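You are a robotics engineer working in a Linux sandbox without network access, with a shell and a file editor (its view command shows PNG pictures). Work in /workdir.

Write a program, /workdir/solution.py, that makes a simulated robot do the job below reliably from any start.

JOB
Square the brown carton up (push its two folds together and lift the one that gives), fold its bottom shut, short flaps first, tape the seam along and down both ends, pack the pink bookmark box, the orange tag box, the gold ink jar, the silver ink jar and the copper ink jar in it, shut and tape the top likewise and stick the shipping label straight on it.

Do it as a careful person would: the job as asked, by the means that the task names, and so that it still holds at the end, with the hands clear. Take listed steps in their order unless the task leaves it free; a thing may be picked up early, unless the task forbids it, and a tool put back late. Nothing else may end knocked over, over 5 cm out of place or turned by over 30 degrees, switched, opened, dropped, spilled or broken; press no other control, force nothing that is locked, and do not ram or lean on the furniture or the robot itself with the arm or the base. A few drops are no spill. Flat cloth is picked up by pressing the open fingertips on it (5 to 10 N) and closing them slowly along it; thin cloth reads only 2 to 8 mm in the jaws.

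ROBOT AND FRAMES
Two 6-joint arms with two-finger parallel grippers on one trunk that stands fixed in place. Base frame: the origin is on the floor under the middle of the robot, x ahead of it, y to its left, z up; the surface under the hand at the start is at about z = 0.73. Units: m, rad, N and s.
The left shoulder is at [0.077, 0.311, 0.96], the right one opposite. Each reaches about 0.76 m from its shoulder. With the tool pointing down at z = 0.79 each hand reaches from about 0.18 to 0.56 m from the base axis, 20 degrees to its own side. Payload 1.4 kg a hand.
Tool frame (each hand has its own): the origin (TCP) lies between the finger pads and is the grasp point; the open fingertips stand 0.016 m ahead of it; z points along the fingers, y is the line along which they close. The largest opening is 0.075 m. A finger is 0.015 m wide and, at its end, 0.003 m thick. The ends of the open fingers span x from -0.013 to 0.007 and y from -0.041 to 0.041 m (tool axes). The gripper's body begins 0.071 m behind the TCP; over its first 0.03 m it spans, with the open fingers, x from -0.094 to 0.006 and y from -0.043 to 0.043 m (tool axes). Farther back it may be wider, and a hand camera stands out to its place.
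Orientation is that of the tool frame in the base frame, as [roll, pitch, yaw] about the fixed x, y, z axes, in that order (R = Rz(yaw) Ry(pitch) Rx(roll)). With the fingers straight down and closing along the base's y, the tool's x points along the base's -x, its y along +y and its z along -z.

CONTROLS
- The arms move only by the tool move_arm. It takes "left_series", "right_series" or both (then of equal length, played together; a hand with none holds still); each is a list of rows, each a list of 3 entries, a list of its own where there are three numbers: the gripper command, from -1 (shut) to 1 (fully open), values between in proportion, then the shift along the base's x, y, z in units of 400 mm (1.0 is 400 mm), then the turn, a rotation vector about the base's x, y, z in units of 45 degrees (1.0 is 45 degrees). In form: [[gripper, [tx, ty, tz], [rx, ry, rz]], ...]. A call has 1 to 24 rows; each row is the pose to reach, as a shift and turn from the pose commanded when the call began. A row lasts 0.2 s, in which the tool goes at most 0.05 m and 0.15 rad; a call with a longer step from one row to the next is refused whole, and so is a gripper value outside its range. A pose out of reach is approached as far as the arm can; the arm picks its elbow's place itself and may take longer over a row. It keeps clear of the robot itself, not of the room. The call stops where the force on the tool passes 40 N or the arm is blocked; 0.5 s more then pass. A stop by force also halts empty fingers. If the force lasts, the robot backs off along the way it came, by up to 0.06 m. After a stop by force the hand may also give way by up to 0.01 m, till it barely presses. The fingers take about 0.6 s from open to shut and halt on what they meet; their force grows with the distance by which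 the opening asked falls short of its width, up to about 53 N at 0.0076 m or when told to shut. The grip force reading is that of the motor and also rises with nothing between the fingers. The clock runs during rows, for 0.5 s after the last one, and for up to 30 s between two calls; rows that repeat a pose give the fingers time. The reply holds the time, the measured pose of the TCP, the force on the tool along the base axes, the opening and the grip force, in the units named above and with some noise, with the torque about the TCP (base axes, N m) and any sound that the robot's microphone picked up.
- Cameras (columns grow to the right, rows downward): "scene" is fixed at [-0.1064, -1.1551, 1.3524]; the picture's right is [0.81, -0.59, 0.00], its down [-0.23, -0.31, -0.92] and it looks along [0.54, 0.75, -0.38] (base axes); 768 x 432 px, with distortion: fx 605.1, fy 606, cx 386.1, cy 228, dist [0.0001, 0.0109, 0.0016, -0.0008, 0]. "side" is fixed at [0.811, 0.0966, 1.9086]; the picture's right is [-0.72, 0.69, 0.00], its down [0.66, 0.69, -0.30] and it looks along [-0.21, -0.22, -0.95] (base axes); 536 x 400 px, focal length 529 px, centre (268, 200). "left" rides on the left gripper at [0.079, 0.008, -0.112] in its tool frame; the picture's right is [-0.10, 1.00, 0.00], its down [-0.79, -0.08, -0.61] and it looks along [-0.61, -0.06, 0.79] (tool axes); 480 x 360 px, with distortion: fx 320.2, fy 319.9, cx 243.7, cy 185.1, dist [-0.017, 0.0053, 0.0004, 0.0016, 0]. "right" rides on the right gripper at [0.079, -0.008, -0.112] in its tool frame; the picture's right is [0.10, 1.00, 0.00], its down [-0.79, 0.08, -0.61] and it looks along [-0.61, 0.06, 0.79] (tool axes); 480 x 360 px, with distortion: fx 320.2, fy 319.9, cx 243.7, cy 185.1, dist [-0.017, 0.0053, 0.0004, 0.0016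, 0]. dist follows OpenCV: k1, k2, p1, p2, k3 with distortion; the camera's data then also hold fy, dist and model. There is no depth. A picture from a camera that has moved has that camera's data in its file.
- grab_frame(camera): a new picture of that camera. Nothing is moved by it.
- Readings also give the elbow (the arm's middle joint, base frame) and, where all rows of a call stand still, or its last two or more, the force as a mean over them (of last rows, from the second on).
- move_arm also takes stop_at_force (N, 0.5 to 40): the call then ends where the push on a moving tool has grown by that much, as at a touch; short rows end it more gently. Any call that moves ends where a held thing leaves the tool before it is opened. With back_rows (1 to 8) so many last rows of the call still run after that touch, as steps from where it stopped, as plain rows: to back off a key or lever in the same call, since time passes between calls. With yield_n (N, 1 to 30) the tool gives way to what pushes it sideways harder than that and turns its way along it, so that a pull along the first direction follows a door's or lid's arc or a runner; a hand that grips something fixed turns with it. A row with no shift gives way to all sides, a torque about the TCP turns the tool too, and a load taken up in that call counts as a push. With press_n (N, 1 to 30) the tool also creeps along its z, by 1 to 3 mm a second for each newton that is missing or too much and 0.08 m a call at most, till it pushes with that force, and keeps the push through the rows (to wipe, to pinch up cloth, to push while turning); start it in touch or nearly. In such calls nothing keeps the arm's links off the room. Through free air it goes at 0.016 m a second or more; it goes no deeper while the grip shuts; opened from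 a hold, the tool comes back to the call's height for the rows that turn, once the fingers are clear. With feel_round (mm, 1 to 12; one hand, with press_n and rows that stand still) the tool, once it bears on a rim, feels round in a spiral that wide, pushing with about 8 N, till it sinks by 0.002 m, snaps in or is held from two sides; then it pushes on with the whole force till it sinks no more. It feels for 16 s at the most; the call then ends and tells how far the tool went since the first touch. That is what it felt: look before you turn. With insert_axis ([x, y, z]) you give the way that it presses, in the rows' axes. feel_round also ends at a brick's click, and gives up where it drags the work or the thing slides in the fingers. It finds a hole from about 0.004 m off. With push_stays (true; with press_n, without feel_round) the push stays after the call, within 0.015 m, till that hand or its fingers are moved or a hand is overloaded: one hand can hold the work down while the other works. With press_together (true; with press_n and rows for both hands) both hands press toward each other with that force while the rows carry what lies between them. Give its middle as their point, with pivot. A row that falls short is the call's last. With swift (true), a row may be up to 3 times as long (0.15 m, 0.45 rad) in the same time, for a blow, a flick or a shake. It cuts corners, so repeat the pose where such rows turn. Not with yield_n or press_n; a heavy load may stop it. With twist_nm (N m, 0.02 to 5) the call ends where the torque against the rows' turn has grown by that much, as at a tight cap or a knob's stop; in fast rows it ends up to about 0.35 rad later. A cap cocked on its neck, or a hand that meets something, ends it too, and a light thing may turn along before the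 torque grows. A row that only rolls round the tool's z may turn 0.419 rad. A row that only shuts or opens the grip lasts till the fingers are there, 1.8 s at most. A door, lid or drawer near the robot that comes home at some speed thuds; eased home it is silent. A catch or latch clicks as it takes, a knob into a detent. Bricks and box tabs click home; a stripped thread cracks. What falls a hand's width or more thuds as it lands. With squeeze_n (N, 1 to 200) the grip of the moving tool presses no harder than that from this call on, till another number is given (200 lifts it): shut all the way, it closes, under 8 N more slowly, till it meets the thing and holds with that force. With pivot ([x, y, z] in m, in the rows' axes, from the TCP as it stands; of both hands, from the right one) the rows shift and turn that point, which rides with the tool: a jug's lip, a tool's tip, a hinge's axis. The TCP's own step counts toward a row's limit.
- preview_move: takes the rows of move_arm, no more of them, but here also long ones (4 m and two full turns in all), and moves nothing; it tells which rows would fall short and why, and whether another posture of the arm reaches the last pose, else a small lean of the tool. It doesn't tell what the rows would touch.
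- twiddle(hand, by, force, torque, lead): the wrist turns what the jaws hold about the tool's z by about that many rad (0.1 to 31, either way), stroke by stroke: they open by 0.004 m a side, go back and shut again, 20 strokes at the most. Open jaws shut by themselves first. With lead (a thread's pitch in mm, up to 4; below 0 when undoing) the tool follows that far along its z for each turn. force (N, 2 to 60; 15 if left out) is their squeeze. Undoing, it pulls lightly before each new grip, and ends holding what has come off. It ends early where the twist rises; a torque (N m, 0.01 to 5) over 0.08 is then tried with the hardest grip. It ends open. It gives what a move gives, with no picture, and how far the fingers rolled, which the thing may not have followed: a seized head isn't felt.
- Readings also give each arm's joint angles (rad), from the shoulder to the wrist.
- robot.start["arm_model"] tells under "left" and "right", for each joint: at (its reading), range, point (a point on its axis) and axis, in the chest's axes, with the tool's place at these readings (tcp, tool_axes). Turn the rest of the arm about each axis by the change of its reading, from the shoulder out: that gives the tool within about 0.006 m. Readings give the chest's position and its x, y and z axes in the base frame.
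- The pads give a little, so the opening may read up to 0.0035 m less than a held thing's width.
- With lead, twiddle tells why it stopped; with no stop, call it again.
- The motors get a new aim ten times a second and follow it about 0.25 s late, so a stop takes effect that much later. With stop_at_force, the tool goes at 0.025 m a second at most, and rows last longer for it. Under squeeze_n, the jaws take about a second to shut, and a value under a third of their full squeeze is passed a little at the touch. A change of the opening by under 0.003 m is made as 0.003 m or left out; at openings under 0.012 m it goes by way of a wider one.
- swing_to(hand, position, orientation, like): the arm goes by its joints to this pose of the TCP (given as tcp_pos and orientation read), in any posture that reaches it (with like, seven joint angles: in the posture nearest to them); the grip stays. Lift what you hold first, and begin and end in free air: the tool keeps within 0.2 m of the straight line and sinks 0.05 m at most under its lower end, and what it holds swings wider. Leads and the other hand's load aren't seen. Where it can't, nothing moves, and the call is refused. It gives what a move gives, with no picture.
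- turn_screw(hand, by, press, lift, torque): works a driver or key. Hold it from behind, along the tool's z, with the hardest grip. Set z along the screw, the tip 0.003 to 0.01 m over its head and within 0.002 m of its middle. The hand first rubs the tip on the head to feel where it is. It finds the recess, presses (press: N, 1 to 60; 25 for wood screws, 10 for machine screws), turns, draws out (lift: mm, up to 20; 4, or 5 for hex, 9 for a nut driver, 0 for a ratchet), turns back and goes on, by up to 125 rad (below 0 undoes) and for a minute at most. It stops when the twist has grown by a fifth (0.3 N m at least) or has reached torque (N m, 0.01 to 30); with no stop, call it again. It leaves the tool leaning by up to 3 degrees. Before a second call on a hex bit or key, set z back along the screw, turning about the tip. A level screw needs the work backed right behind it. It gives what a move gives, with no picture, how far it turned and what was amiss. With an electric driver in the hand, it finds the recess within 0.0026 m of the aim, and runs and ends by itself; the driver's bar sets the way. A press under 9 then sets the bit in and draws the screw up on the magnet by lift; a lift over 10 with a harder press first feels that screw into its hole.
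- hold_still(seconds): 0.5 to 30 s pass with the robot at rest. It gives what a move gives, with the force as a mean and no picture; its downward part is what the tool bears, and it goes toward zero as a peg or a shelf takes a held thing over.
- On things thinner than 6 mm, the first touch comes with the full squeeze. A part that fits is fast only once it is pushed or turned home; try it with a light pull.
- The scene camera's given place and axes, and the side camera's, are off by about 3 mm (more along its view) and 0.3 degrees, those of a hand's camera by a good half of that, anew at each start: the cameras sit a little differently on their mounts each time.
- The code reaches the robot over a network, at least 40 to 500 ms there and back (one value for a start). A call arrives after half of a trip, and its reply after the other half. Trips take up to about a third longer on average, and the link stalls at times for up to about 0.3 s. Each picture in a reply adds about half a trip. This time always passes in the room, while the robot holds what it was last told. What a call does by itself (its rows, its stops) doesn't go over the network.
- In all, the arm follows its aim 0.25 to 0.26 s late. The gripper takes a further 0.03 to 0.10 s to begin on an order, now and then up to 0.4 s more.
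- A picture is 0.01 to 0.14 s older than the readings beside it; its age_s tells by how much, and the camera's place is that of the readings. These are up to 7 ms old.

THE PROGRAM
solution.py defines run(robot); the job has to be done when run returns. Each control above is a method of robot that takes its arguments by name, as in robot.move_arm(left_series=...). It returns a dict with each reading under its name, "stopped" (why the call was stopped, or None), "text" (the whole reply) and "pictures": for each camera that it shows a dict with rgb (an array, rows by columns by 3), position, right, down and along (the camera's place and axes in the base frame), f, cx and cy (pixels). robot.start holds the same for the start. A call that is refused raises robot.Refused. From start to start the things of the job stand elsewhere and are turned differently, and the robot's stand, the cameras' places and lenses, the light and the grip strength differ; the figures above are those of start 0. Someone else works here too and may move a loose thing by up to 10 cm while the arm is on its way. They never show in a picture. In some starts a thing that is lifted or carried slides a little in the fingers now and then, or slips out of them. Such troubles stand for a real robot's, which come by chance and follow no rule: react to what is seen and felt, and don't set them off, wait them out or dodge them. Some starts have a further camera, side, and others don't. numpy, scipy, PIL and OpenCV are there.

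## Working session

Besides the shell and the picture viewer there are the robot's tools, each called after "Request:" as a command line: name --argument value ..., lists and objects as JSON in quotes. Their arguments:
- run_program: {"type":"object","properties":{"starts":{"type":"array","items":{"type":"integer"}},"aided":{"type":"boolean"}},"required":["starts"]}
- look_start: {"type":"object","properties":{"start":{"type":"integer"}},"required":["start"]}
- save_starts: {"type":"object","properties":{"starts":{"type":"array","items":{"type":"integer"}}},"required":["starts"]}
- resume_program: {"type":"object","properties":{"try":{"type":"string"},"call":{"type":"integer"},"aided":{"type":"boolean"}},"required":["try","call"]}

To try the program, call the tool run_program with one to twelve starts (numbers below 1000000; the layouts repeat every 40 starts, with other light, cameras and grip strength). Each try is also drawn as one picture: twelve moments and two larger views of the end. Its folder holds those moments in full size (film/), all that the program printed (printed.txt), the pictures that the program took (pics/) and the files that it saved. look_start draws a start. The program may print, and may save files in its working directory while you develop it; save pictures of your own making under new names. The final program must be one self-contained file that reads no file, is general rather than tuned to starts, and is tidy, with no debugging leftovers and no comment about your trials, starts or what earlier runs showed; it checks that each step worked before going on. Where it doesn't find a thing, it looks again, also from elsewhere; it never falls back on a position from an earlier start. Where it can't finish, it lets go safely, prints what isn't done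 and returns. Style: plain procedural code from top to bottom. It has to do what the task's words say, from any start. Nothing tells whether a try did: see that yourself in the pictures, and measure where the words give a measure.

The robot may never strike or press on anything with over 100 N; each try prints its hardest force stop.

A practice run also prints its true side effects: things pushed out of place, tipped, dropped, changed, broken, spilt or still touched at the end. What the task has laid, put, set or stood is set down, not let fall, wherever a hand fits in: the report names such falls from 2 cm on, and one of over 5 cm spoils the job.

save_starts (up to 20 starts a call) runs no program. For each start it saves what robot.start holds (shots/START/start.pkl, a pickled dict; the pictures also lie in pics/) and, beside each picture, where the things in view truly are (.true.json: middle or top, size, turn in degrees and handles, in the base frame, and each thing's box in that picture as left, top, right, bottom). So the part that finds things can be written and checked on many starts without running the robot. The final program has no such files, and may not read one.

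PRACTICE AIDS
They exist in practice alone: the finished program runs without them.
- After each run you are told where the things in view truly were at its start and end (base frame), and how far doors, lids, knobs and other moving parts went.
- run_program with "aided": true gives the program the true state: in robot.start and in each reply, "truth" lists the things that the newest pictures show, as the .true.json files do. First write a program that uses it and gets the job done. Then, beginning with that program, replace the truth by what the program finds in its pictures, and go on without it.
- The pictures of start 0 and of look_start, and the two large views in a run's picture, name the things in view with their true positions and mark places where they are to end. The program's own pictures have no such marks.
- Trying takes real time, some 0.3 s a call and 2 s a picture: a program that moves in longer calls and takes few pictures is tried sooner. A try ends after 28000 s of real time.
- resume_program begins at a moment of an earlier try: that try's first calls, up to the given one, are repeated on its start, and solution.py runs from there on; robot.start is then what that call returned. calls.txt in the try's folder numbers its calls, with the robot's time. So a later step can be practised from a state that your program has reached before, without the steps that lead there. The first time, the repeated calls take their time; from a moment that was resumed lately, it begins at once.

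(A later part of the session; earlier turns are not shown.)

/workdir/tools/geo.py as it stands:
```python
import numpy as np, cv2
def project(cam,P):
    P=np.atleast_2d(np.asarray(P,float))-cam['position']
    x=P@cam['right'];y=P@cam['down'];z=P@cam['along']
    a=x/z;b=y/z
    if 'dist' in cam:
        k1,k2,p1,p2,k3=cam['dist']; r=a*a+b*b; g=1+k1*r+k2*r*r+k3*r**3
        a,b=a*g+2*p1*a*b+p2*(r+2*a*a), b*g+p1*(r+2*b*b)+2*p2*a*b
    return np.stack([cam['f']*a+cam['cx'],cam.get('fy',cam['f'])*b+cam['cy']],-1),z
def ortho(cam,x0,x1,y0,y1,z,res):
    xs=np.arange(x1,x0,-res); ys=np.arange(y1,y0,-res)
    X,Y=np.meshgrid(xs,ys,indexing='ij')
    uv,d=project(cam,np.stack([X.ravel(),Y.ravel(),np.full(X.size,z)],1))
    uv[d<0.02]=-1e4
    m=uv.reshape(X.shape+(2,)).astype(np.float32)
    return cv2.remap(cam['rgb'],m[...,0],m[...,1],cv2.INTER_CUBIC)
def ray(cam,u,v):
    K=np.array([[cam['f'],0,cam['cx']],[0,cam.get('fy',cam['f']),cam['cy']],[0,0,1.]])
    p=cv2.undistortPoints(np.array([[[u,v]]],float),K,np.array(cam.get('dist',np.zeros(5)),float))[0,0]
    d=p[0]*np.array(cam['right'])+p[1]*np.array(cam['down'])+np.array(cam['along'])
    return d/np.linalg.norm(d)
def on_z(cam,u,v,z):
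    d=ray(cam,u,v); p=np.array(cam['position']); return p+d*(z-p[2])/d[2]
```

```bash
cd /workdir && cat src/flaps.py src/gun.py
```

```text
# ---------------------------------------------------------------- folding the flaps

def bent(c, flaps, angle):
    angles = c['flaps'].copy()
    angles[list(flaps)] = angle
    return dict(c, flaps=angles)


def squared(c, k):
    """The carton once it is square, the wall of flap k having kept its middle."""
    s = dict(c, opened=90.0)
    return moved(s, by=hinge(c, k)[0] - hinge(s, k)[0])


def tuck_way(hand, c, k, steps, sweep):
    """The easiest way to take flap k between the fingers and fold it through steps of flap angle, hand angle and opening.
    Gives the poses, the first two of which lead to the flap, and the point of the outer finger that bears on it."""
    s, other = squared(c, k), S['want'][OTHER[hand]]
    at, reach, normal = flap_frame(s, k, 0)
    axis, along = cross(normal, reach), hinge(s, k)[1]
    spots = [0.054 * reach + along * side for side in np.linspace(-1, 1, 9) * (0.052 if k % 2 else 0.08)]
    p0, R0 = [np.concatenate(part) for part in zip(*[pinches(spot, normal, 0)['poses'] for spot in spots])]
    keep = R0[..., 2] @ reach < -0.3
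    p0, R0 = p0[keep], R0[keep]
    corner = np.where(R0[..., 0] @ reach < 0, 0.007, -0.004)[:, None] * EX + 0.016 * EZ
    lead = (R0 @ corner[..., None])[..., 0]
    now = rot(EZ, bearing(hinge(c, k)[1]) - bearing(along)) @ rot(axis, c['flaps'][k])
    way = [(at + (p0 - lead + back * (0.04 * reach - 0.015 * R0[..., 2])) @ now.T, now @ R0) for back in (1, 0)]
    costs = [pose_costs(hand, p, R, obstacles('carton') + plates(c), other, 0.04) for p, R in way]
    for flap, angle, opening in steps:
        p = at + (p0 + CARD / 2 * normal) @ rot(axis, flap).T - (lead + opening / 2 * normal) @ rot(axis, angle).T
        way.append((p, rot(axis, angle) @ R0))
        rest = [b for i, b in enumerate(plates(s)) if i != 4 + k]
        costs.append(pose_costs(hand, *way[-1], obstacles('carton'), other, opening, soft=rest))
    costs.append(pose_costs(hand, *way[-1], obstacles('carton') + sweep, None, opening))
    i = (np.max(costs, 0) + 0.1 * np.sum(costs, 0)).argmin()
    log('tuck', k, np.array(costs)[:, i].round(1), (p0[i] @ along).round(3), R0[i][:, 2].round(2), R0[i][:, 0].round(2))
    return [(p[i], R[i]) for p, R in way], corner[i], np.sign(R0[i][:, 1] @ normal) * EY


def tuck(hand, k, last, sweep=()):
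    """Bends a flap in between the fingers, then opens them and pushes it on to its last angle with the outer one."""
    c, most = S['carton'], 55 if k % 2 else 50
    held = [(a, a, CARD) for a in np.linspace(c['flaps'][k], most, 5)]
    pushed = [(most + 5, most, 0.013), (most + 12, most - 5, 0.02), (most + 20, most - 14, 0.028), (most + 29, most - 25, 0.035)]
    pushed += [((85 + last) / 2, 20, 0.035), (last, 15, 0.035)] if k % 2 else [(last, 12, 0.035)]
    (near, start, *way), corner, outer = tuck_way(hand, c, k, held + pushed, list(sweep))
    open_to(hand, 0.04)
    travel(hand, near)
    settle(hand, tries=1)
    go(hand, start, step=0.02)
    grip(hand, 0, rows=4, squeeze_n=40)
    go(hand, way[0] + (-2 * EZ,), *way[1:5], turn=0.08)
    true_carton('scene')
    for (angle, _, opening), pose in zip(pushed, way[5:]):
        open_to(hand, opening)
        S['point'][hand] = corner + opening / 2 * outer
        go(hand, pose + (-(4 if k % 2 else 6) / np.sin(np.radians(angle)) * EZ,), step=0.01, turn=0.08, rest=0)
        settle(hand, tol=0.004, tries=2)
        true_carton('scene')
    note_carton(bent(squared(c, k), [k], last))
    note_carton(true_carton('scene', 'side'))
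    return way[-2]


def leave_flap(hand, k, above):
    S['trim'][hand] *= 0
    out = hinge(S['carton'], k)[2]
    go(hand, shifted(above, 0.004 * EZ) + (0 * EZ,), shifted(above, 0.03 * EZ + 0.005 * out), step=0.008)
    S['point'][hand] = TIP
    withdraw(hand, (hinge(S['carton'], k)[0][2] + 0.1 - tip(hand)[2]) * EZ + 0.01 * out)
    note_carton(bent(S['carton'], [k], 0.55 * S['carton']['flaps'][k] - 5))
    note_carton(true_carton('scene', 'side'))


def crease(k):
    """Pushes a short flap into the carton and pinches it against its wall, so that it stays down."""
    c = S['carton']
    at, along, out, end = hinge(c, k)
    p, R = [np.concatenate(part) for part in zip(*[pinches(at + along * side, out, 0)['poses'] for side in np.arange(-0.045, 0.046, 0.015)])]
    p, R = p[R[..., 2] @ end < -0.7] - 0.016 * R[R[..., 2] @ end < -0.7][..., 2], R[R[..., 2] @ end < -0.7]
    steps = [(0.07, 0.008, 0.075), (0.025, 0.008, 0.075), (0, 0.016, 0.075), (-0.032, 0.02, 0.075), (-0.032, 0.012, 0.045), (-0.032, 0.004, 0.02), (-0.032, 0.003, 0.006)]
    boxes = obstacles('carton') + [b for i, b in enumerate(plates(c)) if i not in (4 + k, k % 4)]
    costs = [pose_costs('right', p + height * end - inward * out, R, boxes, None, opening) for height, inward, opening in steps]
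    i = (np.max(costs, 0) + 0.1 * np.sum(costs, 0)).argmin()
    log('crease', k, np.array(costs)[:, i].round(1), ((p[i] + 0.016 * R[i][:, 2] - at) @ along).round(3), R[i][:, 2].round(2), R[i][:, 0].round(2))
    way = [(p[i] + height * end - inward * out, R[i]) for height, inward, _ in steps]
    open_to('right', 0.075)
    travel('right', way[0])
    settle('right', tries=1)
    S['point']['right'] = vec(0.001, -0.038 * np.sign(R[i][:, 1] @ out), 0.016)
    go('right', way[1], way[2] + (-3 * EZ,), way[3] + (-4 * EZ,), step=0.01)
    true_carton('scene', 'side')
    for j in (4, 5, 6):
        open_to('right', steps[j][2])
        go('right', way[j] + (-2 * EZ,), step=0.005, rest=2)
        true_carton('scene', 'side')
    for j in (5, 4, 3):
        open_to('right', steps[j][2])
        go('right', way[j], step=0.005)
    true_carton('scene', 'side')
    go('right', way[2] + (0 * EZ,), way[1], step=0.006)
    go('right', way[0])
    S['point']['right'] = TIP
    note_carton(bent(c, [k], 88))
    note_carton(true_carton('scene', 'side'))


def seam(c, end):
    """The middle of the shut end's outer face and the direction along it, away from the left arm."""
    u = c['axes'][:, 0]
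    return (hinge(c, 4 * end)[0] + hinge(c, 4 * end + 2)[0]) / 2 + CARD / 2 * EZ, u * np.sign(u @ (c['middle'] - shoulder('left')))


def press_flaps(end):
    """The left hand's open fingers, one on each long flap, press both shut and stay there."""
    c = S['carton']
    middle, along = seam(c, end)
    corner = vec(0.007, 0, 0.016)
    R = frame(along - EZ, -EZ)
    spot = middle - 0.09 * along
    open_to('left', 0.075)
    travel('left', tip_at(spot + 0.075 * EZ, R, corner))
    settle('left', tries=2)
    S['point']['left'] = corner
    for height, opening, force in ((0.045, 0.075, 1), (0.035, 0.07, 7), (0.022, 0.055, 10), (0.01, 0.04, 11), (0, 0.03, 11)):
        open_to('left', opening)
        go('left', tip_at(spot + height * EZ, R, corner) + (-force * EZ,), step=0.01)
        true_carton('scene')
    note_carton(bent(c, range(4 * end, 4 * end + 4), 90))
    note_carton(true_carton('side'))


def bear(hand, spots, force, others, sweep=()):
    """Presses down on the easiest of some spots of the carton, clear of the other arm at these joint angles."""
    p, R = [np.concatenate(part) for part in zip(*[touching(spot, tool_axes(), -EZ) for spot in spots])]
    boxes = obstacles('carton') + list(sweep)
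    cost = np.max([pose_costs(hand, p, R, boxes, q, 0, plates(S['carton'])) for q in others], 0) + 3 * (1 + R[:, 2, 2]) ** 2
    cost += pose_costs(hand, p + 0.04 * EZ, R, boxes)
    hold = p[cost.argmin()], R[cost.argmin()]
    log('bear', cost.min(), hold[1][:, 2].round(2), hold[1][:, 0].round(2))
    S['point'][hand], S['grip'][hand] = TIP, -1
    travel(hand, shifted(hold, 0.035 * EZ))
    settle(hand, tries=1)
    go(hand, shifted(hold, 0.004 * EZ), step=0.01, rest=0)
    go(hand, hold + (-force * EZ,))


def lift_off(hand, by=0.03 * EZ):
    go(hand, shifted(goal(hand), by) + (0 * EZ,), step=0.01)
    S['point'][hand] = TIP


def sweep_of(k):
    return [plates(bent(S['carton'], [k], a))[4 + k] for a in (0, 20, 35, 50, 65, 80)]


def fold_flaps(end):
    """The near short flap is creased so that it stays down; the right hand holds the far one, then the first long one, while the left folds on."""
    c = S['carton']
    along = seam(c, end)[1]
    across = cross(EZ, along)
    near, far = sorted((4 * end + 1, 4 * end + 3), key=lambda k: hinge(c, k)[0] @ along)
    second, first = sorted((4 * end, 4 * end + 2), key=lambda k: hinge(c, k)[0] @ across)
    if not S.get('skip'):
        leave_flap('right', near, tuck('right', near, 120))
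        crease(near)
        mark('creased')
        above = tuck('right', far, 98, sweep_of(first))
        mark('held')
    else:
        above = shifted(goal('right'), .007 * EZ)
    above_first = tuck('left', first, 86)
    leave_flap('right', far, above)
    note_carton(bent(S['carton'], [far], 90))
    middle = seam(S['carton'], end)[0]
    bear('right', [middle + s * along + 0.028 * across for s in (0.03, 0.055)], 9, [S['want']['left']], sweep_of(second))
    leave_flap('left', first, above_first)
    note_carton(bent(S['carton'], [first], 90))
    mark('first')
    leave_flap('left', second, tuck('left', second, 86))
    press_flaps(end)
    lift_off('right')


# ---------------------------------------------------------------- the tape gun

ROLLER, ROLLER_RADIUS = vec(0.104, -0.051, 0), 0.012
GUN_BALLS = np.array([[0, 0, 0, 0.056], [0.104, -0.051, 0.013, 0.014], [0.104, -0.051, -0.013, 0.014], [0.08, -0.035, 0, 0.024]]
                     + [[x, -0.025, 0, 0.018] for x in (-0.125, -0.15, -0.175)])


def lying_gun(place, yaw):
    """The gun's frame: the roll's middle, x along the handle to the nose, z along the roll's axis."""
    return vec(place[0], place[1], TABLE + 0.029), rot(EZ, yaw)


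def note_gun(gun):
    p, G = S['gun'] = gun
    S['things']['gun'] = [box(p, G, [0.05, 0.05, 0.027]), box(p + G @ vec(0.085, -0.04, 0), G, [0.032, 0.024, 0.027]),
                          box(p + G @ vec(-0.125, -0.025, 0), G, [0.065, 0.011, 0.015])]


def gun_hold(side, slant, spot=-0.08):
    """The tool's pose on the handle, in the gun's frame; its camera is toward the nose where side is 1."""
    R = rot(EY, -slant) @ frame(-EZ, side * EX)
    return tip_at(vec(spot, -0.025, -0.016), R)


def gun_at(roller, toward, lean):
    """The gun in use: its handle leans from upright by lean, toward the wall where the tape begins."""
    G = rot(cross(toward, EZ), lean) @ np.stack([-EZ, toward, cross(toward, EZ)], 1)
    return roller - G @ ROLLER, G


def beyond(outer, inner):
    """The frame in which inner is the pose that outer is in the base frame."""
    R = outer[1] @ inner[1].T
    return outer[0] - R @ inner[0], R


def grasp_gun(hold):
    start = within(S['gun'], hold)
    open_to('right', 0.05)
    travel('right', shifted(start, 0.055 * EZ))
    settle('right', tries=1)
    go('right', shifted(start, 0.015 * EZ), step=0.02)
    go('right', start, step=0.005)
    settle('right', tries=1)
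    grip('right', 0, rows=5, squeeze_n=200)
    S['hold'] = beyond((np.zeros(3), np.eye(3)), hold)
    S['held']['right'] = np.c_[S['hold'][0] + GUN_BALLS[:, :3] @ S['hold'][1].T, GUN_BALLS[:, 3]]
    S['load']['right'] = np.r_[S['hold'][0] + S['hold'][1] @ vec(-0.01, -0.015, 0), 4.5]
    S['things'].pop('gun')


def drop_gun(gun):
    end = beyond(gun, S['hold'])
    go('right', shifted(end, 0.012 * EZ), step=0.02)
    S['load']['right'] = np.zeros(4)
    go('right', end, step=0.004)
    grip('right', 0.05)
    S['held']['right'] = np.zeros((0, 4))
    go('right', shifted(end, 0.055 * EZ))
    note_gun(gun)


def roller_pose(end, along, height, lean):
    middle, toward = seam(S['carton'], end)
    return beyond(gun_at(middle + along * toward + height * EZ, toward, lean), S['hold'])


def roller_to(place, lean, force, **kw):
    along = seam(S['carton'], 0)[1]
    if not go('right', beyond(gun_at(place, along, lean), S['hold']) + (force,), **kw):
        raise Trouble('the tape gun was stopped')
    return tip('right') - place


def roll_face(start, ahead, into, stations, edge=None):
    """Rolls along a face of the carton through stations of distance, lean and force, following the face where it is felt.
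    From the distance edge on it creeps till the roller sinks round the corner, and gives the start on the next face."""
    level = 0
    for gone, lean, force in stations:
        sunk = roller_to(start + gone * ahead + level * into, lean, force * into, step=0.012) @ into
        log('     off %.0f level %.0f sunk %.0f' % (1000 * gone, 1000 * level, 1000 * sunk), 'miss', (1000 * (tip('right') - start - gone * ahead - level * into) @ shaft(S['carton'])[0]).round(0), 'F', (S['last']['right_wrist_force'] @ shaft(S['carton'])[0]).round(0))
        if edge is None or gone < edge:
            level += np.sign(sunk) * np.clip(abs(sunk) - 0.003, 0, 0.008)
        elif sunk > 0.007:
            return start + ahead * ((tip('right') - start) @ ahead) + (level + ROLLER_RADIUS) * into
    if edge is not None:
        raise Trouble('the tape gun did not come round the carton\'s edge')
    return start + gone * ahead + level * into


def creep(start, lean, force):
    return [(start + 0.0045 * i, lean, force) for i in range(13)]


def tape(end):
    """One stroke: up the far wall, along the seam and down the near wall, where the tape is torn off."""
    middle, along = seam(S['carton'], end)
    S['point']['right'] = S['hold'][0] + S['hold'][1] @ ROLLER
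    start = middle + (LONG / 2 + CARD + ROLLER_RADIUS) * along - 0.055 * EZ
    travel('right', beyond(gun_at(start + 0.045 * along + 0.06 * EZ, along, 0), S['hold']))
    roller_to(start + 0.03 * along, -10, 0 * EZ, step=0.02)
    settle('right', tries=1)
    roller_to(start + 0.008 * along, -10, 0 * EZ, step=0.008, rest=0)
    start = roll_face(start, EZ, -along, [(0, -10, 5), (0.018, -10, 5), (0.034, -10, 5)] + creep(0.041, -8, 2.5), 0.04)
    start = roll_face(start, -along, -EZ, [(0, -3, 5), (0.004, 0, 8), (0.03, 8, 8), (0.07, 10, 8), (0.113, 12, 8)])
    true_carton('scene')
    lift_off('left', 0.03 * EZ - 0.01 * along)
    stroke = [beyond(gun_at(middle - s * along + z * EZ, along, lean), S['hold']) for s, z, lean in ((0, 0.012, 12), (0.06, 0.012, 32), (0.12, 0.012, 50), (0.13, -0.06, 54))]
    bear('left', [middle + s * along + 0.058 * cross(EZ, along) for s in (-0.085, -0.06, -0.03)], 11, [joints('right', *pose) for pose in stroke])
    mark('steady')
    start = roll_face(start, -along, -EZ, [(0.03, 23, 8), (0.06, 35, 8), (0.085, 45, 7)] + creep(0.094, 47, 4), 0.096)
    start = roll_face(start, -EZ, along, [(0, 51, 6), (0.003, 54, 6), (0.015, 54, 6), (0.032, 54, 6), (0.048, 54, 6)])
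    true_carton('scene')
    roller_to(start - 0.004 * along, 54, 0 * EZ, rest=0)
    roller_to(start - 0.05 * along + 0.015 * EZ, 54, 0 * EZ, step=0.008)
    true_carton('scene')
    go('right', shifted(goal('right'), 0.09 * EZ))
    lift_off('left')
    S['point']['right'] = TIP
```

```bash
cd /workdir && cat src/pack.py src/label.py; cat tools/env.py tools/cv.py tools/sv.py; ls exp; cat exp/c1.py
```

```text
# ---------------------------------------------------------------- packing

SIZES = {'pink': vec(0.16, 0.056, 0.024), 'orange': vec(0.11, 0.055, 0.032),
         'gold': vec(0.039, 0.039, 0.04), 'silver': vec(0.039, 0.039, 0.04), 'copper': vec(0.039, 0.039, 0.04)}
JARS = ('gold', 'silver', 'copper')
# Where each thing goes: along the seam, across it and above the floor. The near end stays free for its flap to be creased.
BERTHS = {'pink': vec(0.02, 0.039, 0), 'orange': vec(0.05, -0.026, 0),
          'gold': vec(0.078, 0.033, 0.024), 'silver': vec(0.034, 0.033, 0.024), 'copper': vec(0.066, -0.026, 0.032)}
FLOOR = TABLE + 2 * CARD


def note_item(name, place, axes):
    S['things'][name] = [box(place, axes, SIZES[name] / 2)]


def item_holds(name, leans, rolls=(0,), offsets=(0,)):
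    """Tool poses on a thing, in its own frame; the hand leans toward its camera, which is on the thing's -x side."""
    depth = SIZES[name][2] / 2 - (0.016 if name == 'pink' else 0.019)
    holds = [tip_at(vec(offset, 0, depth + 0.02 * abs(np.sin(np.radians(roll)))), rot(EX, roll) @ rot(EY, -lean) @ frame(-EZ, -EX))
             for lean in leans for roll in rolls for offset in offsets]
    return np.array([h[0] for h in holds]), np.array([h[1] for h in holds])


def spins(name):
    """The turns about the upright that leave a thing as it is."""
    return np.array([rot(EZ, a) for a in range(0, 360, 15 if name in JARS else 180)])


def lift_costs(hand, name, place, axes, holds):
    """For each hold and each spin, the tool's pose on a thing that stands at a place, and what speaks against it."""
    A = axes @ spins(name)
    p, R = place + np.einsum('sij,hj->hsi', A, holds[0]), A[None] @ holds[1][:, None]
    flat, opening = (p.reshape(-1, 3), R.reshape(-1, 3, 3)), min(SIZES[name][1] + 0.022, 0.075)
    cost = sum(pose_costs(hand, flat[0] + rise * EZ, flat[1], obstacles(name)[1:], None, opening) for rise in (0.003, 0.06))
    cost = cost + 300 * np.maximum(TABLE + 0.035 - (flat[0] + flat[1] @ vec(0.079, 0, -0.115))[:, 2], 0)
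    return p, R, cost.reshape(p.shape[:2])


def shaft(c):
    """The open carton's walls and flaps as thick blocks, with the axes along and across its seam."""
    along = seam(c, 1)[1]
    A, high = np.stack([along, cross(EZ, along), EZ], 1), (TALL + FLAP) / 2
    middle = c['middle'] * vec(1, 1, 0) + (TABLE + high) * EZ
    return A, [box(middle + side * (half + 0.1) * A[:, i], A, np.r_[np.roll([0.1, 0.3], i), high]) for i, half in enumerate((LONG / 2, WIDE / 2)) for side in (-1, 1)]


def berth_ways(name, holds):
    """For each hold, the easiest way out of the carton from the thing's berth: its cost and the tool's poses."""
    c = S['carton']
    A, walls = shaft(c)
    size, best = SIZES[name], [(np.inf, None)] * len(holds[0])
    foot = c['middle'] * vec(1, 1, 0) + FLOOR * EZ + A @ BERTHS[name]
    shape, packed = hand_shape('right', size[1] + 0.004)[16:], [S['things'][n][0] for n in SIZES if n != name and n in S['things']]
    rises = np.linspace(0, FLOOR + TALL + FLAP + 0.008 - foot[2], 12)
    for roll, yaw in [(roll * np.sign(BERTHS[name][1]), yaw) for roll in (5, 10, 15, 20, 25) for yaw in ((-8, 0, 8) if name in JARS else (0,))]:
        B = A @ rot(EX, roll) @ rot(EZ, yaw)
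        middle = foot + (np.abs(B[2]) @ size / 2) * EZ - np.sin(np.radians(roll)) * size[2] / 2 * A[:, 1]
        for slant, lean in ((0, 0), (0.3, 0), (0, 12)):
            turn = np.array([rot(cross(foot - shoulder('right'), EZ), np.interp(rise, [0.075, 0.18], [0, lean])) @ B for rise in rises])
            R = turn[:, None] @ holds[1]
            p = middle + holds[0] @ turn.swapaxes(1, 2) + rises[:, None, None] * (EZ * (1 - slant) + slant * R[0, :, :, 2] / R[0, :, 2:, 2])
            q = joints('right', p, R)
            middles, radii, _ = arm_balls('right', q, shape)
            clear = (np.minimum(gaps(middles, walls + obstacles('carton', *SIZES)), gaps(middles, packed + walls[:1]) + 0.012) - radii).min((0, 2))
            cost = (np.maximum(0.016 - clear, 0) / 0.004) ** 2 + (np.maximum(0.2 - slack(q).min(0), 0) / 0.1) ** 2 + (roll / 25) ** 2 + lean / 50
            cost[slack(q).min(0) < 0.04] = np.inf
            best = [min(old, (cost[i], list(zip(p[:, i], R[:, i]))), key=lambda b: b[0]) for i, old in enumerate(best)]
    return best


def packing_holds(name):
    return item_holds(name, range(-6, 49, 3)) if name in JARS else item_holds(name, range(0, 41, 4), offsets=(-0.015, 0, 0.015))


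def surface(place, axes, size):
    """The height of what a thing would stand on there, or None if it is not all on the table or all in the tray."""
    feet = place + np.array([[x, y, 0] for x in (-0.5, 0, 0.5) for y in (-0.5, 0.5)]) * size @ axes.T
    middle, tray, half = S['things']['tray'][0]
    inside = (half[:2] - np.abs((feet - middle) @ tray)[:, :2]).min(1)
    if inside.min() > 0.016:
        return TABLE + 0.004
    if inside.max() < -0.01 and feet[:, 0].min() > S['edge'] + 0.008:
        return TABLE


def relay_plan(name, goodness):
    """Where the left hand had best put a thing for the right one: cost, and the left tool's poses at both places."""
    place, axes, half = S['things'][name][0]
    holds = item_holds(name, range(0, 46, 9)) if name in JARS else item_holds(name, range(-30, 31, 10), (-14, -7, 0, 7, 14) if name == 'orange' else (-6, 0, 6))
    p, R, take = lift_costs('left', name, place, axes, holds)
    take += (4 * (holds[1][:, 2, 1] / 0.24) ** 2)[:, None]
    others, spots = [b for n, boxes in S['things'].items() if n not in (name, 'tray') for b in boxes], []
    for x in np.arange(0.27, 0.56, 0.02):
        for y in np.arange(-0.12, 0.16, 0.02):
            for yaw in (0,) if name in JARS else range(-30, 91, 15):
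                A = rot(EZ, yaw)
                z = surface(vec(x, y, 0), A, 2 * half)
                if z and gaps(vec(x, y, z + half[2]) + np.linspace(-1, 1, 5)[:, None] * (half[0] - half[1]) * A[:, 0], others).min() > half[1] + 0.018:
                    reach = [np.linalg.norm((vec(x, y, 0) - shoulder(h))[:2]) for h in HANDS]
                    spots.append((max(reach[0] - 0.03, reach[1], 0.4) + 0.0003 * abs(yaw - 20), vec(x, y, z + half[2]), A))
    best, spots = (np.inf, None, None), sorted(spots, key=lambda s: s[0])
    for _, spot, A in spots[:60:5 if name in JARS else 2]:
        p2, R2, put = lift_costs('left', name, spot, A, holds)
        i = (take.min(1) + put.min(1)).argmin()
        cost = take[i].min() + put[i].min() + (lift_costs('right', name, spot, A, packing_holds(name))[2].min(1) + goodness).min()
        if cost < best[0]:
            best = cost, (p[i, take[i].argmin()], R[i, take[i].argmin()]), (p2[i, put[i].argmin()], R2[i, put[i].argmin()]), (spot, A)
    return best


def pick(hand, name, at):
    place, axes, half = S['things'][name][0]
    open_to(hand, min(SIZES[name][1] + 0.022, 0.075))
    travel(hand, shifted(at, 0.05 * EZ))
    settle(hand, tries=2)
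    true_items(name, hand)
    if np.linalg.norm(S['things'][name][0][0] - place) > 0.006:
        return False
    go(hand, shifted(at, 0.022 * EZ), step=0.015, rest=0)
    go(hand, at, step=0.006)
    settle(hand, tries=1)
    grip(hand, 0, rows=5, squeeze_n=25)
    del S['things'][name]
    line = place + np.linspace(-1, 1, 5)[:, None] * (half[0] - half[1]) * axes[:, 0]
    S['held'][hand] = np.c_[(line - at[0]) @ at[1], np.full(5, half[2])]
    S['load'][hand] = vec(0, 0, 0.016, 0.8)
    go(hand, shifted(at, 0.06 * EZ), step=0.015)
    return True


def release(hand, name, at, opening):
    S['load'][hand] = np.zeros(4)
    go(hand, shifted(at, -0.002 * EZ), step=0.004)
    grip(hand, SIZES[name][1] + opening)
    S['held'][hand] = np.zeros((0, 4))


def pack(name):
    holds = packing_holds(name)
    ways = berth_ways(name, holds)
    goodness = np.array([w[0] for w in ways])
    log('berth', name, goodness.round(1))
    p, R, cost = lift_costs('right', name, *S['things'][name][0][:2], holds)
    if (cost.min(1) + goodness).min() > goodness.min() + 1.5:
        total, take, put, spot = relay_plan(name, goodness)
        log('relay', name, total, spot[0], bearing(spot[1][:, 0]), take[1][:, 2])
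        park('right')
        if not pick('left', name, take):
            return pack(name)
        travel('left', shifted(put, 0.05 * EZ))
        go('left', shifted(put, 0.012 * EZ), step=0.015)
        settle('left', tries=1)
        release('left', name, put, 0.02)
        go('left', shifted(put, 0.05 * EZ), step=0.02)
        note_item(name, *spot)
        park('left')
        true_items(name)
        p, R, cost = lift_costs('right', name, *S['things'][name][0][:2], holds)
    i, j = np.unravel_index((cost + goodness[:, None]).argmin(), cost.shape)
    way = ways[i][1]
    log('pack', name, i, cost[i, j], goodness[i], way[0][1][:, 2])
    if not pick('right', name, (p[i, j], R[i, j])):
        return pack(name)
    travel('right', way[-1])
    settle('right', tries=2)
    go('right', *way[-2:5:-1], step=0.015)
    settle('right', tries=1)
    go('right', *way[5:0:-1], step=0.012)
    release('right', name, way[0], 0.009)
    go('right', *way[1:], step=0.012)
    true_items(name, 'right')
    note_carton(true_carton('scene'))


# ---------------------------------------------------------------- the label

LABEL, BITE = vec(0.1, 0.076, 0), 0.015


def note_label(place, axes):
    """The label's x runs along it, into the feeder."""
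    S['label'] = place, axes
    S['things']['feeder'] = [box(place + axes @ vec(0.033, 0, -0.0375), axes, [0.059, 0.06, 0.0375])]


def label_hold(place, axes, hold, tilt, by=(0, 0, 0)):
    """The tool's pose on the near end of a label that lies at a place."""
    return tip_at(place + axes @ (vec(BITE - LABEL[0] / 2, 0, 0) + by), axes @ rot(EY, tilt) @ hold)


def label_berth():
    middle, along = seam(S['carton'], 1)
    across = cross(EZ, along)
    return middle + 0.028 * across, np.stack([along, across, EZ], 1)


def stick_label():
    holds = [rot(EZ, yaw) @ frame(EX, side * EY) for yaw in range(-30, 31, 10) for side in (-1, 1)]
    ways = [(abs(hold[1, 2]), [label_hold(*S['label'], hold, 12, (back, 0, 0)) + (hold,) for back in (-0.05, -0.004)]
             + [label_hold(*label_berth(), hold, tilt, (0, 0, up)) + (hold,) for tilt, up in ((12, 0.06), (25, 0.008))]) for hold in holds]
    way, cost = easiest('left', ways, obstacles(), 0.01)
    hold = way[0][2]
    log('label', cost, hold[:, 2], hold[:, 0])
    open_to('left', 0.03)
    travel('left', way[0][:2])
    settle('left')
    go('left', label_hold(*S['label'], hold, 12), step=0.01)
    settle('left', tries=2)
    snap('left', 'scene')
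    grip('left', 0, rows=4, squeeze_n=200)
    go('left', *[label_hold(*S['label'], hold, 12, by) for by in ((-0.02, 0, 0.004), (-0.06, 0, 0.015))], step=0.006)
    snap('left', 'scene')
    go('left', label_hold(*S['label'], hold, 12, (-0.11, 0, 0.05)), step=0.012)
    snap('left', 'scene')
    mark('taken')
    S['held']['left'] = np.array([[x, 0, z, 0.02] for x in (-0.02, 0.02) for z in (0.04, 0.085)])
    berth = label_berth()
    travel('left', label_hold(*berth, hold, 12, (0, 0, 0.08)))
    settle('left')
    snap('left', 'scene')
    mark('over')
    for tilt, by in ((12, (0.004, 0, 0.045)), (12, (0.003, 0, 0.025)), (18, (0.001, 0, 0.012)), (25, (0, 0, 0.004))):
        go('left', label_hold(*berth, hold, tilt, by), step=0.006)
        snap('scene')
    S['held']['left'] = np.zeros((0, 4))
    settle('left', tries=1)
    snap('left')
    bear('right', [berth[0] + 0.02 * berth[1][:, 0]], 6, [S['want']['left']])
    snap('scene')
    mark('laid')
    open_to('left', 0.012)
    go('left', label_hold(*berth, hold, 25, (0, 0, 0.009)), rest=3)
    snap('left', 'scene')
    go('left', label_hold(*berth, hold, 25, (-0.05, 0, 0.01)), step=0.005)
    snap('left', 'scene')
    lift_off('right')
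    snap('left', 'scene')
exec(open('/workdir/tools/t.py').read())
for f in ('carton', 'see', 'things', 'survey', 'turn', 'flaps', 'gun', 'pack', 'label'):
    try: exec(open('/workdir/src/%s.py' % f).read())
    except FileNotFoundError: pass
exec(open('/workdir/exp/common.py').read())
log = print
S['fault']={h:np.zeros(11) for h in HANDS}; S['grip']={h:-1 for h in HANDS}; S['held']={h:np.zeros((0,4)) for h in HANDS}; S['things']={}
def scene(dx, dy):
    S['things'] = {}; things37()
    for k in S['things']: S['things'][k] = [(m + vec(dx, dy if k != 'board' else dy, 0), a, h) for m, a, h in S['things'][k]]
def truth():
    t = S['last'].get('truth') or []
    t = t['things'] if isinstance(t, dict) else t
    return {x['name']: x for x in t}
from lay import things
import time
def start(s):
    st=pickle.load(open('/workdir/shots/%d/start.pkl'%s,'rb'))
    class R: pass
    R.start=st; S.clear(); begin(R); return st
def draw(view, parts, others=(), reach=0.004, rgb=None, scale=1):
    L=view['look']; g=L[...,0]+(L[...,2]/2-L[...,1]/3)/3; im=np.dstack([g-L[...,2]/2,g,g+L[...,1]/3])-10
    im=(255*(np.clip(im,0,255)/255)**.8).astype(np.uint8); im[view['free']==0]//=2
    im=cv2.resize(im,None,fx=scale,fy=scale,interpolation=cv2.INTER_CUBIC)
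    if len(parts):
        line=contour(view,parts,others,0.007)
        if len(line['points'])>3:
            miss,sure,pixel=edges(view,line,reach)
            for uv,s,m,p,b in zip(pixels(view,line['points'])[0],sure,miss,pixel,line['backed']):
                cv2.circle(im,tuple(((uv+.5)*scale*16-8).astype(int).tolist()),20,((0,255,0) if not b else (255,255,0)) if s>.25 and abs(m)<2*p+.001 else ((0,0,255) if not b else (255,0,255)),-1,16,4)
    return im
def mosaic(ims,cols=3,w=480,f='/workdir/v/a.png'):
    ims=[cv2.resize(i,(w,int(i.shape[0]*w/i.shape[1])),interpolation=cv2.INTER_AREA) for i in ims]; h=max(i.shape[0] for i in ims)
    ims=[np.pad(i,((0,h-i.shape[0]),(0,0),(0,0))) for i in ims]; ims+=[ims[0]*0]*(-len(ims)%cols)
    cv2.imwrite(f,np.vstack([np.hstack(ims[i:i+cols]) for i in range(0,len(ims),cols)]))
def quiet(*a): pass
def own(t):
    global log
    S.pop('own',None); keep=S.get('last'); S['last']={'truth':list(t.values())}; l=log; log=quiet; c=true_carton(); log=l; S['last']=keep; return c
import sys; sys.path.insert(0,'/workdir/tools')
from env import *
import env
def replay(r):
    S.update(r[7]); S['last']=r[4]; S['cast']=dict((k,list(v)) for k,v in S['cast'].items()); return picture(r[2],r[3])
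K=np.r_[[57.3]*6,[1000]*3,57.3,57.3]
if __name__=='__main__':
  out={}
  for s in (37,0,25,33,29,12):
    start(s); c=own(things(s)); x=vec(*c['middle'][:2],bearing(c['axes'][:,0]))
    rs=[r for r in recs('/workdir/runs/070_start%d'%s) if r[0]=='snap']
    for h in HANDS:
        vs=[];fs=[]
        for r in rs:
            if r[2]==h:
                v=replay(r); f,v['pose'],kn=sight_carton(v,x,11); fs.append(f)
                if f>.6: v['known']=kn; vs.append({k:v[k] for k in ('q','mount','pose','known','name')}); vs[-1]['aim']=S['aim'][h]
        out[s,h]=vs; print(s,h,np.round(fs,2))
  pickle.dump(out,open('/workdir/v/cv.pkl','wb'))
import sys; sys.path.insert(0,'/workdir/tools')
from cv import *
GUNS={37:(.53,-.55,10),0:(.493,-.591,18),25:(.528,-.489,24),33:(.476,-.466,-2),12:(.566,-.424,-1)}
def posed(s):
    f='/workdir/v/posed%d.pkl'%s
    start(s); c=own(things(s)); x=vec(*c['middle'][:2],bearing(c['axes'][:,0]))
    rs=[r for r in recs('/workdir/runs/070_start%d'%s) if r[0]=='snap']; vs=[]
    import os
    old=pickle.load(open(f,'rb')) if os.path.exists(f) else None; new=[]
    for i,r in enumerate(rs):
        v=replay(r)
        if old: fo,v['pose'],cast=old[i]
        else: fo,v['pose'],kn=sight_carton(v,x,11 if r[2] in HANDS else 1); cast=S['cast']
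        new.append((fo,v['pose'],cast))
        if fo>.7: vs.append(v)
    S['cast']={}
    for _,_,cast in new: S['cast'].update(cast)
    pickle.dump(new,open(f,'wb')); return vs,x
def zoom(v,parts,at,size=.07,out=300,others=()):
    u,d=pixels(v,np.array(at)); r=size/d*v['K'][0,0]; sc=4
    im=np.pad(draw(v,parts,others,scale=sc),((1500,1500),(1500,1500),(0,0))); u=((u+.5)*sc+1500).astype(int); r=int(r*sc)
    return cv2.resize(im[u[1]-r:u[1]+r,u[0]-r:u[0]+r],(out,out),interpolation=cv2.INTER_AREA)
def best(vs,at,n):
    ok=[v for v in vs if in_sight(v,np.array(at)+CUBE*[.03,.03,0],[]).all()]
    return sorted(ok,key=lambda v:pixels(v,np.array(at))[1]/v['K'][0,0])[:n]
if __name__=='__main__':
    ims=[]
    for s in (0,25,12):
        vs,x=posed(s); t=things(s); g=GUNS[s]; G=lying_gun(vec(g[0],g[1],0)+yawed(g[2])@vec(.039,.005,0),g[2])
        for at,size,n in ((t['silver ink jar']['centre'],.1,2),(t['shipping label']['centre'],.1,1),(G[0]+G[1]@vec(-.03,-.02,.01),.17,1)):
            b=best(vs,at,n); ims+=[zoom(v,[],at,size,380) for v in b]+[np.zeros((380,380,3),np.uint8)]*(n-len(b))
    mosaic(ims,4,380)
a1.py
a10.py
a2.py
a3.py
a4.py
a5.py
a6.py
a7.py
a8.py
a9.py
c1.py
common.py
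e1.py
e2.py
e3.py
e4.py
e5.py
f1.py
g1.py
g2.py
g3.py
p1.py
s1.py
s2.py
s3.py
s4.py
s5.py
s6.py
s7.py
s8.py
s9.py
view.py


def run(robot):
    begin(robot)
    S['things'] = {'unknown': [box([0.7, 0, TABLE], np.eye(3), [0.5, 1, 0.11])]}
    for hand in HANDS:
        park(hand)
    views = [picture(name) for name in S['fixed']]
    S['things'] = {}
    x = search(lambda x: flat_parts(x, 'warm'), views, [], [(0.25, 0.7), (-0.55, 0.1)], 0.012, np.arange(0, 180, 8))
    for v in views:
        balance(v, flat_parts(x))
    views = [v for v in views if v['name'] in S['cast']]
    x, found = max([refine(flat_parts, x + vec(0, 0, a), vec(0.02, 0.02, 5), views, [], [(0.003, 0.005)] * len(views), (0.015, 0.008, 0.004, 0.003))[:2] for a in (0, 180)], key=lambda r: r[1])
    log('flat', x, found)
    S['things'] = {'unknown': [box([0.7, 0, TABLE], np.eye(3), [0.5, 1, 0.11]), box([x[0] + 0.55, 0, 0.9], np.eye(3), [0.25, 1, 0.2])]}
    for hand in HANDS[::-1]:
        x, _ = calibrate(hand, x, 12)
        park(hand)
```

View /workdir/start0/pics/000_scene.png

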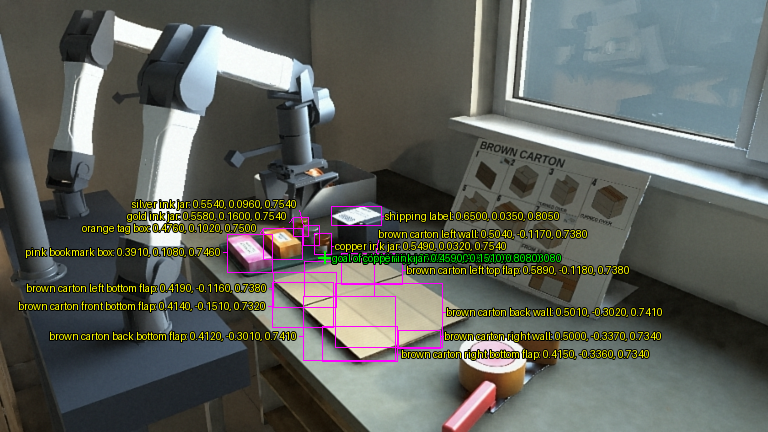

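View /workdir/start0/pics/000_side.png

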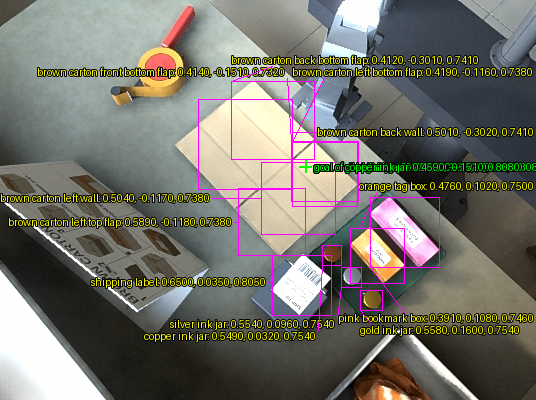

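```bash
cd /workdir && cat tools/lay.py tools/t.py tools/dry.py; ls runs | tail -20; ls shots/0 shots/0/pics; du -sh runs; df -h . | tail -1
```

```text
import json, glob, numpy as np
def things(s):
    t = {}
    for f in sorted(glob.glob('/workdir/shots/%d/pics/*.true.json' % s)):
        t.update({x['name']: x for x in json.load(open(f))['things']})
    return t
if __name__ == '__main__':
    for s in range(40):
        t = things(s)
        f = lambda n: '%4d %4d %4d' % (t[n]['centre'][0] * 1000, t[n]['centre'][1] * 1000, t[n]['yaw']) if n in t else ' ' * 14
        print('%2d' % s, '|'.join(f(n) for n in ('brown carton', 'pink bookmark box', 'copper ink jar', 'shipping label', 'red tape gun')))
exec(open('/workdir/src/base.py').read())
np.set_printoptions(precision=3, suppress=True, linewidth=200)
import sys; sys.path.insert(0,'/workdir/tools')
import pickle, glob
from geo import *
from scipy.optimize import least_squares
from scipy.ndimage import map_coordinates, gaussian_filter
def recs(d):
    f=open(d+'/rec.pkl','rb'); out=[]
    while True:
        try: out.append(pickle.load(f))
        except EOFError: return out
def jac(h,q):
    p,R=forward(h,q); J=np.zeros((6,6))
    for j in range(6):
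        p1,R1=forward(h,q+np.eye(6)[j]*1e-5); J[:3,j]=(p1-p)/1e-5; J[3:,j]=rotvec(R1@R.T)/1e-5
    return J
def scat(x,y,c,xr,yr,title,w=250,h=200):
    im=np.full((h,w,3),255,np.uint8); X=lambda v:int((v-xr[0])/(xr[1]-xr[0])*(w-1)); Y=lambda v:int((yr[1]-v)/(yr[1]-yr[0])*(h-1))
    for v in range(int(yr[0]),int(yr[1])+1): cv2.line(im,(0,Y(v)),(w,Y(v)),(210,)*3 if v else (90,)*3)
    cv2.line(im,(X(0),0),(X(0),h),(90,)*3); c=(c-c.min())/(np.ptp(c)+1e-9)
    for a,b,k in zip(x,y,c): cv2.circle(im,(X(a),Y(b)),2,(int(255*(1-k)),0,int(255*k)),-1)
    cv2.putText(im,title,(3,14),0,.45,(0,0,0)); cv2.rectangle(im,(0,0),(w-1,h-1),(0,0,0)); return im
def truecam(r):
    cam,last,fault=dict(r[3]),r[4],r[6]; h=r[2]
    for k in ('position','right','down','along'): cam[k]=np.array(cam[k],float)
    if h not in HANDS: return cam
    p0,R0=read_pose(h,last); p,R=true_pose(h,inverse(h,p0,R0),fault[h]); D=R@R0.T
    for k in ('right','down','along'): cam[k]=D@cam[k]
    cam['position']=p+D@(cam['position']-p0); return cam
def plane(cam,o,u,v,ur,vr,res=0.0003,grid=0.01):
    us=np.arange(*ur,res); vs=np.arange(*vr,res); U,V=np.meshgrid(us,vs)
    uv,z=project(cam,o+U.reshape(-1,1)*u+V.reshape(-1,1)*v); m=uv.reshape(U.shape+(2,)).astype(np.float32)
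    im=cv2.remap(cam['rgb'][...,::-1].copy(),m[...,0],m[...,1],cv2.INTER_CUBIC)
    im=(255*(im/255.)**.6).astype(np.uint8)
    for g in np.arange(-40,40)*grid:
        c=(0,0,255) if abs(g)<1e-6 else (0,255,255); o2=im.copy()
        cv2.line(o2,(int((g-ur[0])/res),0),(int((g-ur[0])/res),5000),c); cv2.line(o2,(0,int((g-vr[0])/res)),(5000,int((g-vr[0])/res)),c); im=cv2.addWeighted(im,.6,o2,.4,0)
    return im
"""dry.py [run n | start]: plays solution.py against an ideal arm to find errors and reach problems"""
import sys, os, pickle, copy, numpy as np
from scipy.spatial.transform import Rotation as Ro
sys.path.insert(0, '/workdir/tools')
os.environ['DRY']='1'; os.makedirs('/tmp/dry', exist_ok=True); os.chdir('/tmp/dry')
def recs(d):
    f = open(d + '/rec.pkl', 'rb'); out = []
    while True:
        try: out.append(pickle.load(f))
        except EOFError: return out
class Robot:
    class Refused(Exception): pass
    def __init__(s):
        s.n = 0
        st = pickle.load(open('/workdir/shots/%d/start.pkl' % (int(sys.argv[1].split('start')[-1]) % 40), 'rb'))
        s.pics = st['pictures']
        if len(sys.argv) > 2:
            rs = [r for r in recs('/workdir/runs/' + sys.argv[1]) if r[1] <= int(sys.argv[2])]
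            st = dict([r for r in rs if r[0] == 'move'][-1][2], pictures={})
        else:
            import json
            st['truth'] = json.load(open('/workdir/shots/%d/pics/000_scene.true.json' % (int(sys.argv[1]) % 40)))['things']
        s.start = st; s.now = copy.deepcopy({k: v for k, v in st.items() if k != 'pictures'})
    def reply(s):
        s.n += 1
        return dict(copy.deepcopy(s.now), stopped=None, text='', pictures={})
    def move_arm(s, **k):
        for h in ('left', 'right'):
            rows = k.get(h + '_series')
            if not rows: continue
            assert 1 <= len(rows) <= 24
            g, t, r = rows[-1]
            s.now[h + '_tcp_pos'] = list(np.array(s.now[h + '_tcp_pos']) + .4 * np.array(t))
            s.now[h + '_orientation'] = list((Ro.from_rotvec(np.array(r) * np.pi / 4) * Ro.from_euler('xyz', s.now[h + '_orientation'])).as_euler('xyz'))
            s.now[h + '_gripper_width'] = max(float(os.environ.get('W', 0)), (g + 1) * .0375)
            n = len(rows)
        s.now['t'] += .2 * n + .5
        return s.reply()
    def hold_still(s, seconds): return s.reply()
    def grab_frame(s, camera): return dict(s.reply(), pictures={camera: s.pics.get(camera, s.pics['scene'])})
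import runpy
r = Robot()
runpy.run_path('/workdir/solution.py')['run'](r)
print('dry ok', r.n, 'calls', round(r.now['t']), 's')
056_start37
057_start37
058_start37
059_start37
060_start37
061_start37
062_start37
063_start37
064_start37
065_start37
066_start37
067_start37
068_start37
069_start37
070_start0
070_start12
070_start25
070_start29
070_start33
070_start37
shots/0:
pics
start.pkl

shots/0/pics:
000_left.json
000_left.png
000_left.true.json
000_right.json
000_right.png
000_right.true.json
000_scene.json
000_scene.png
000_scene.true.json
000_side.json
000_side.png
000_side.true.json
1.6G	runs
/dev/vda        252G  3.3G   78G   4% /
```

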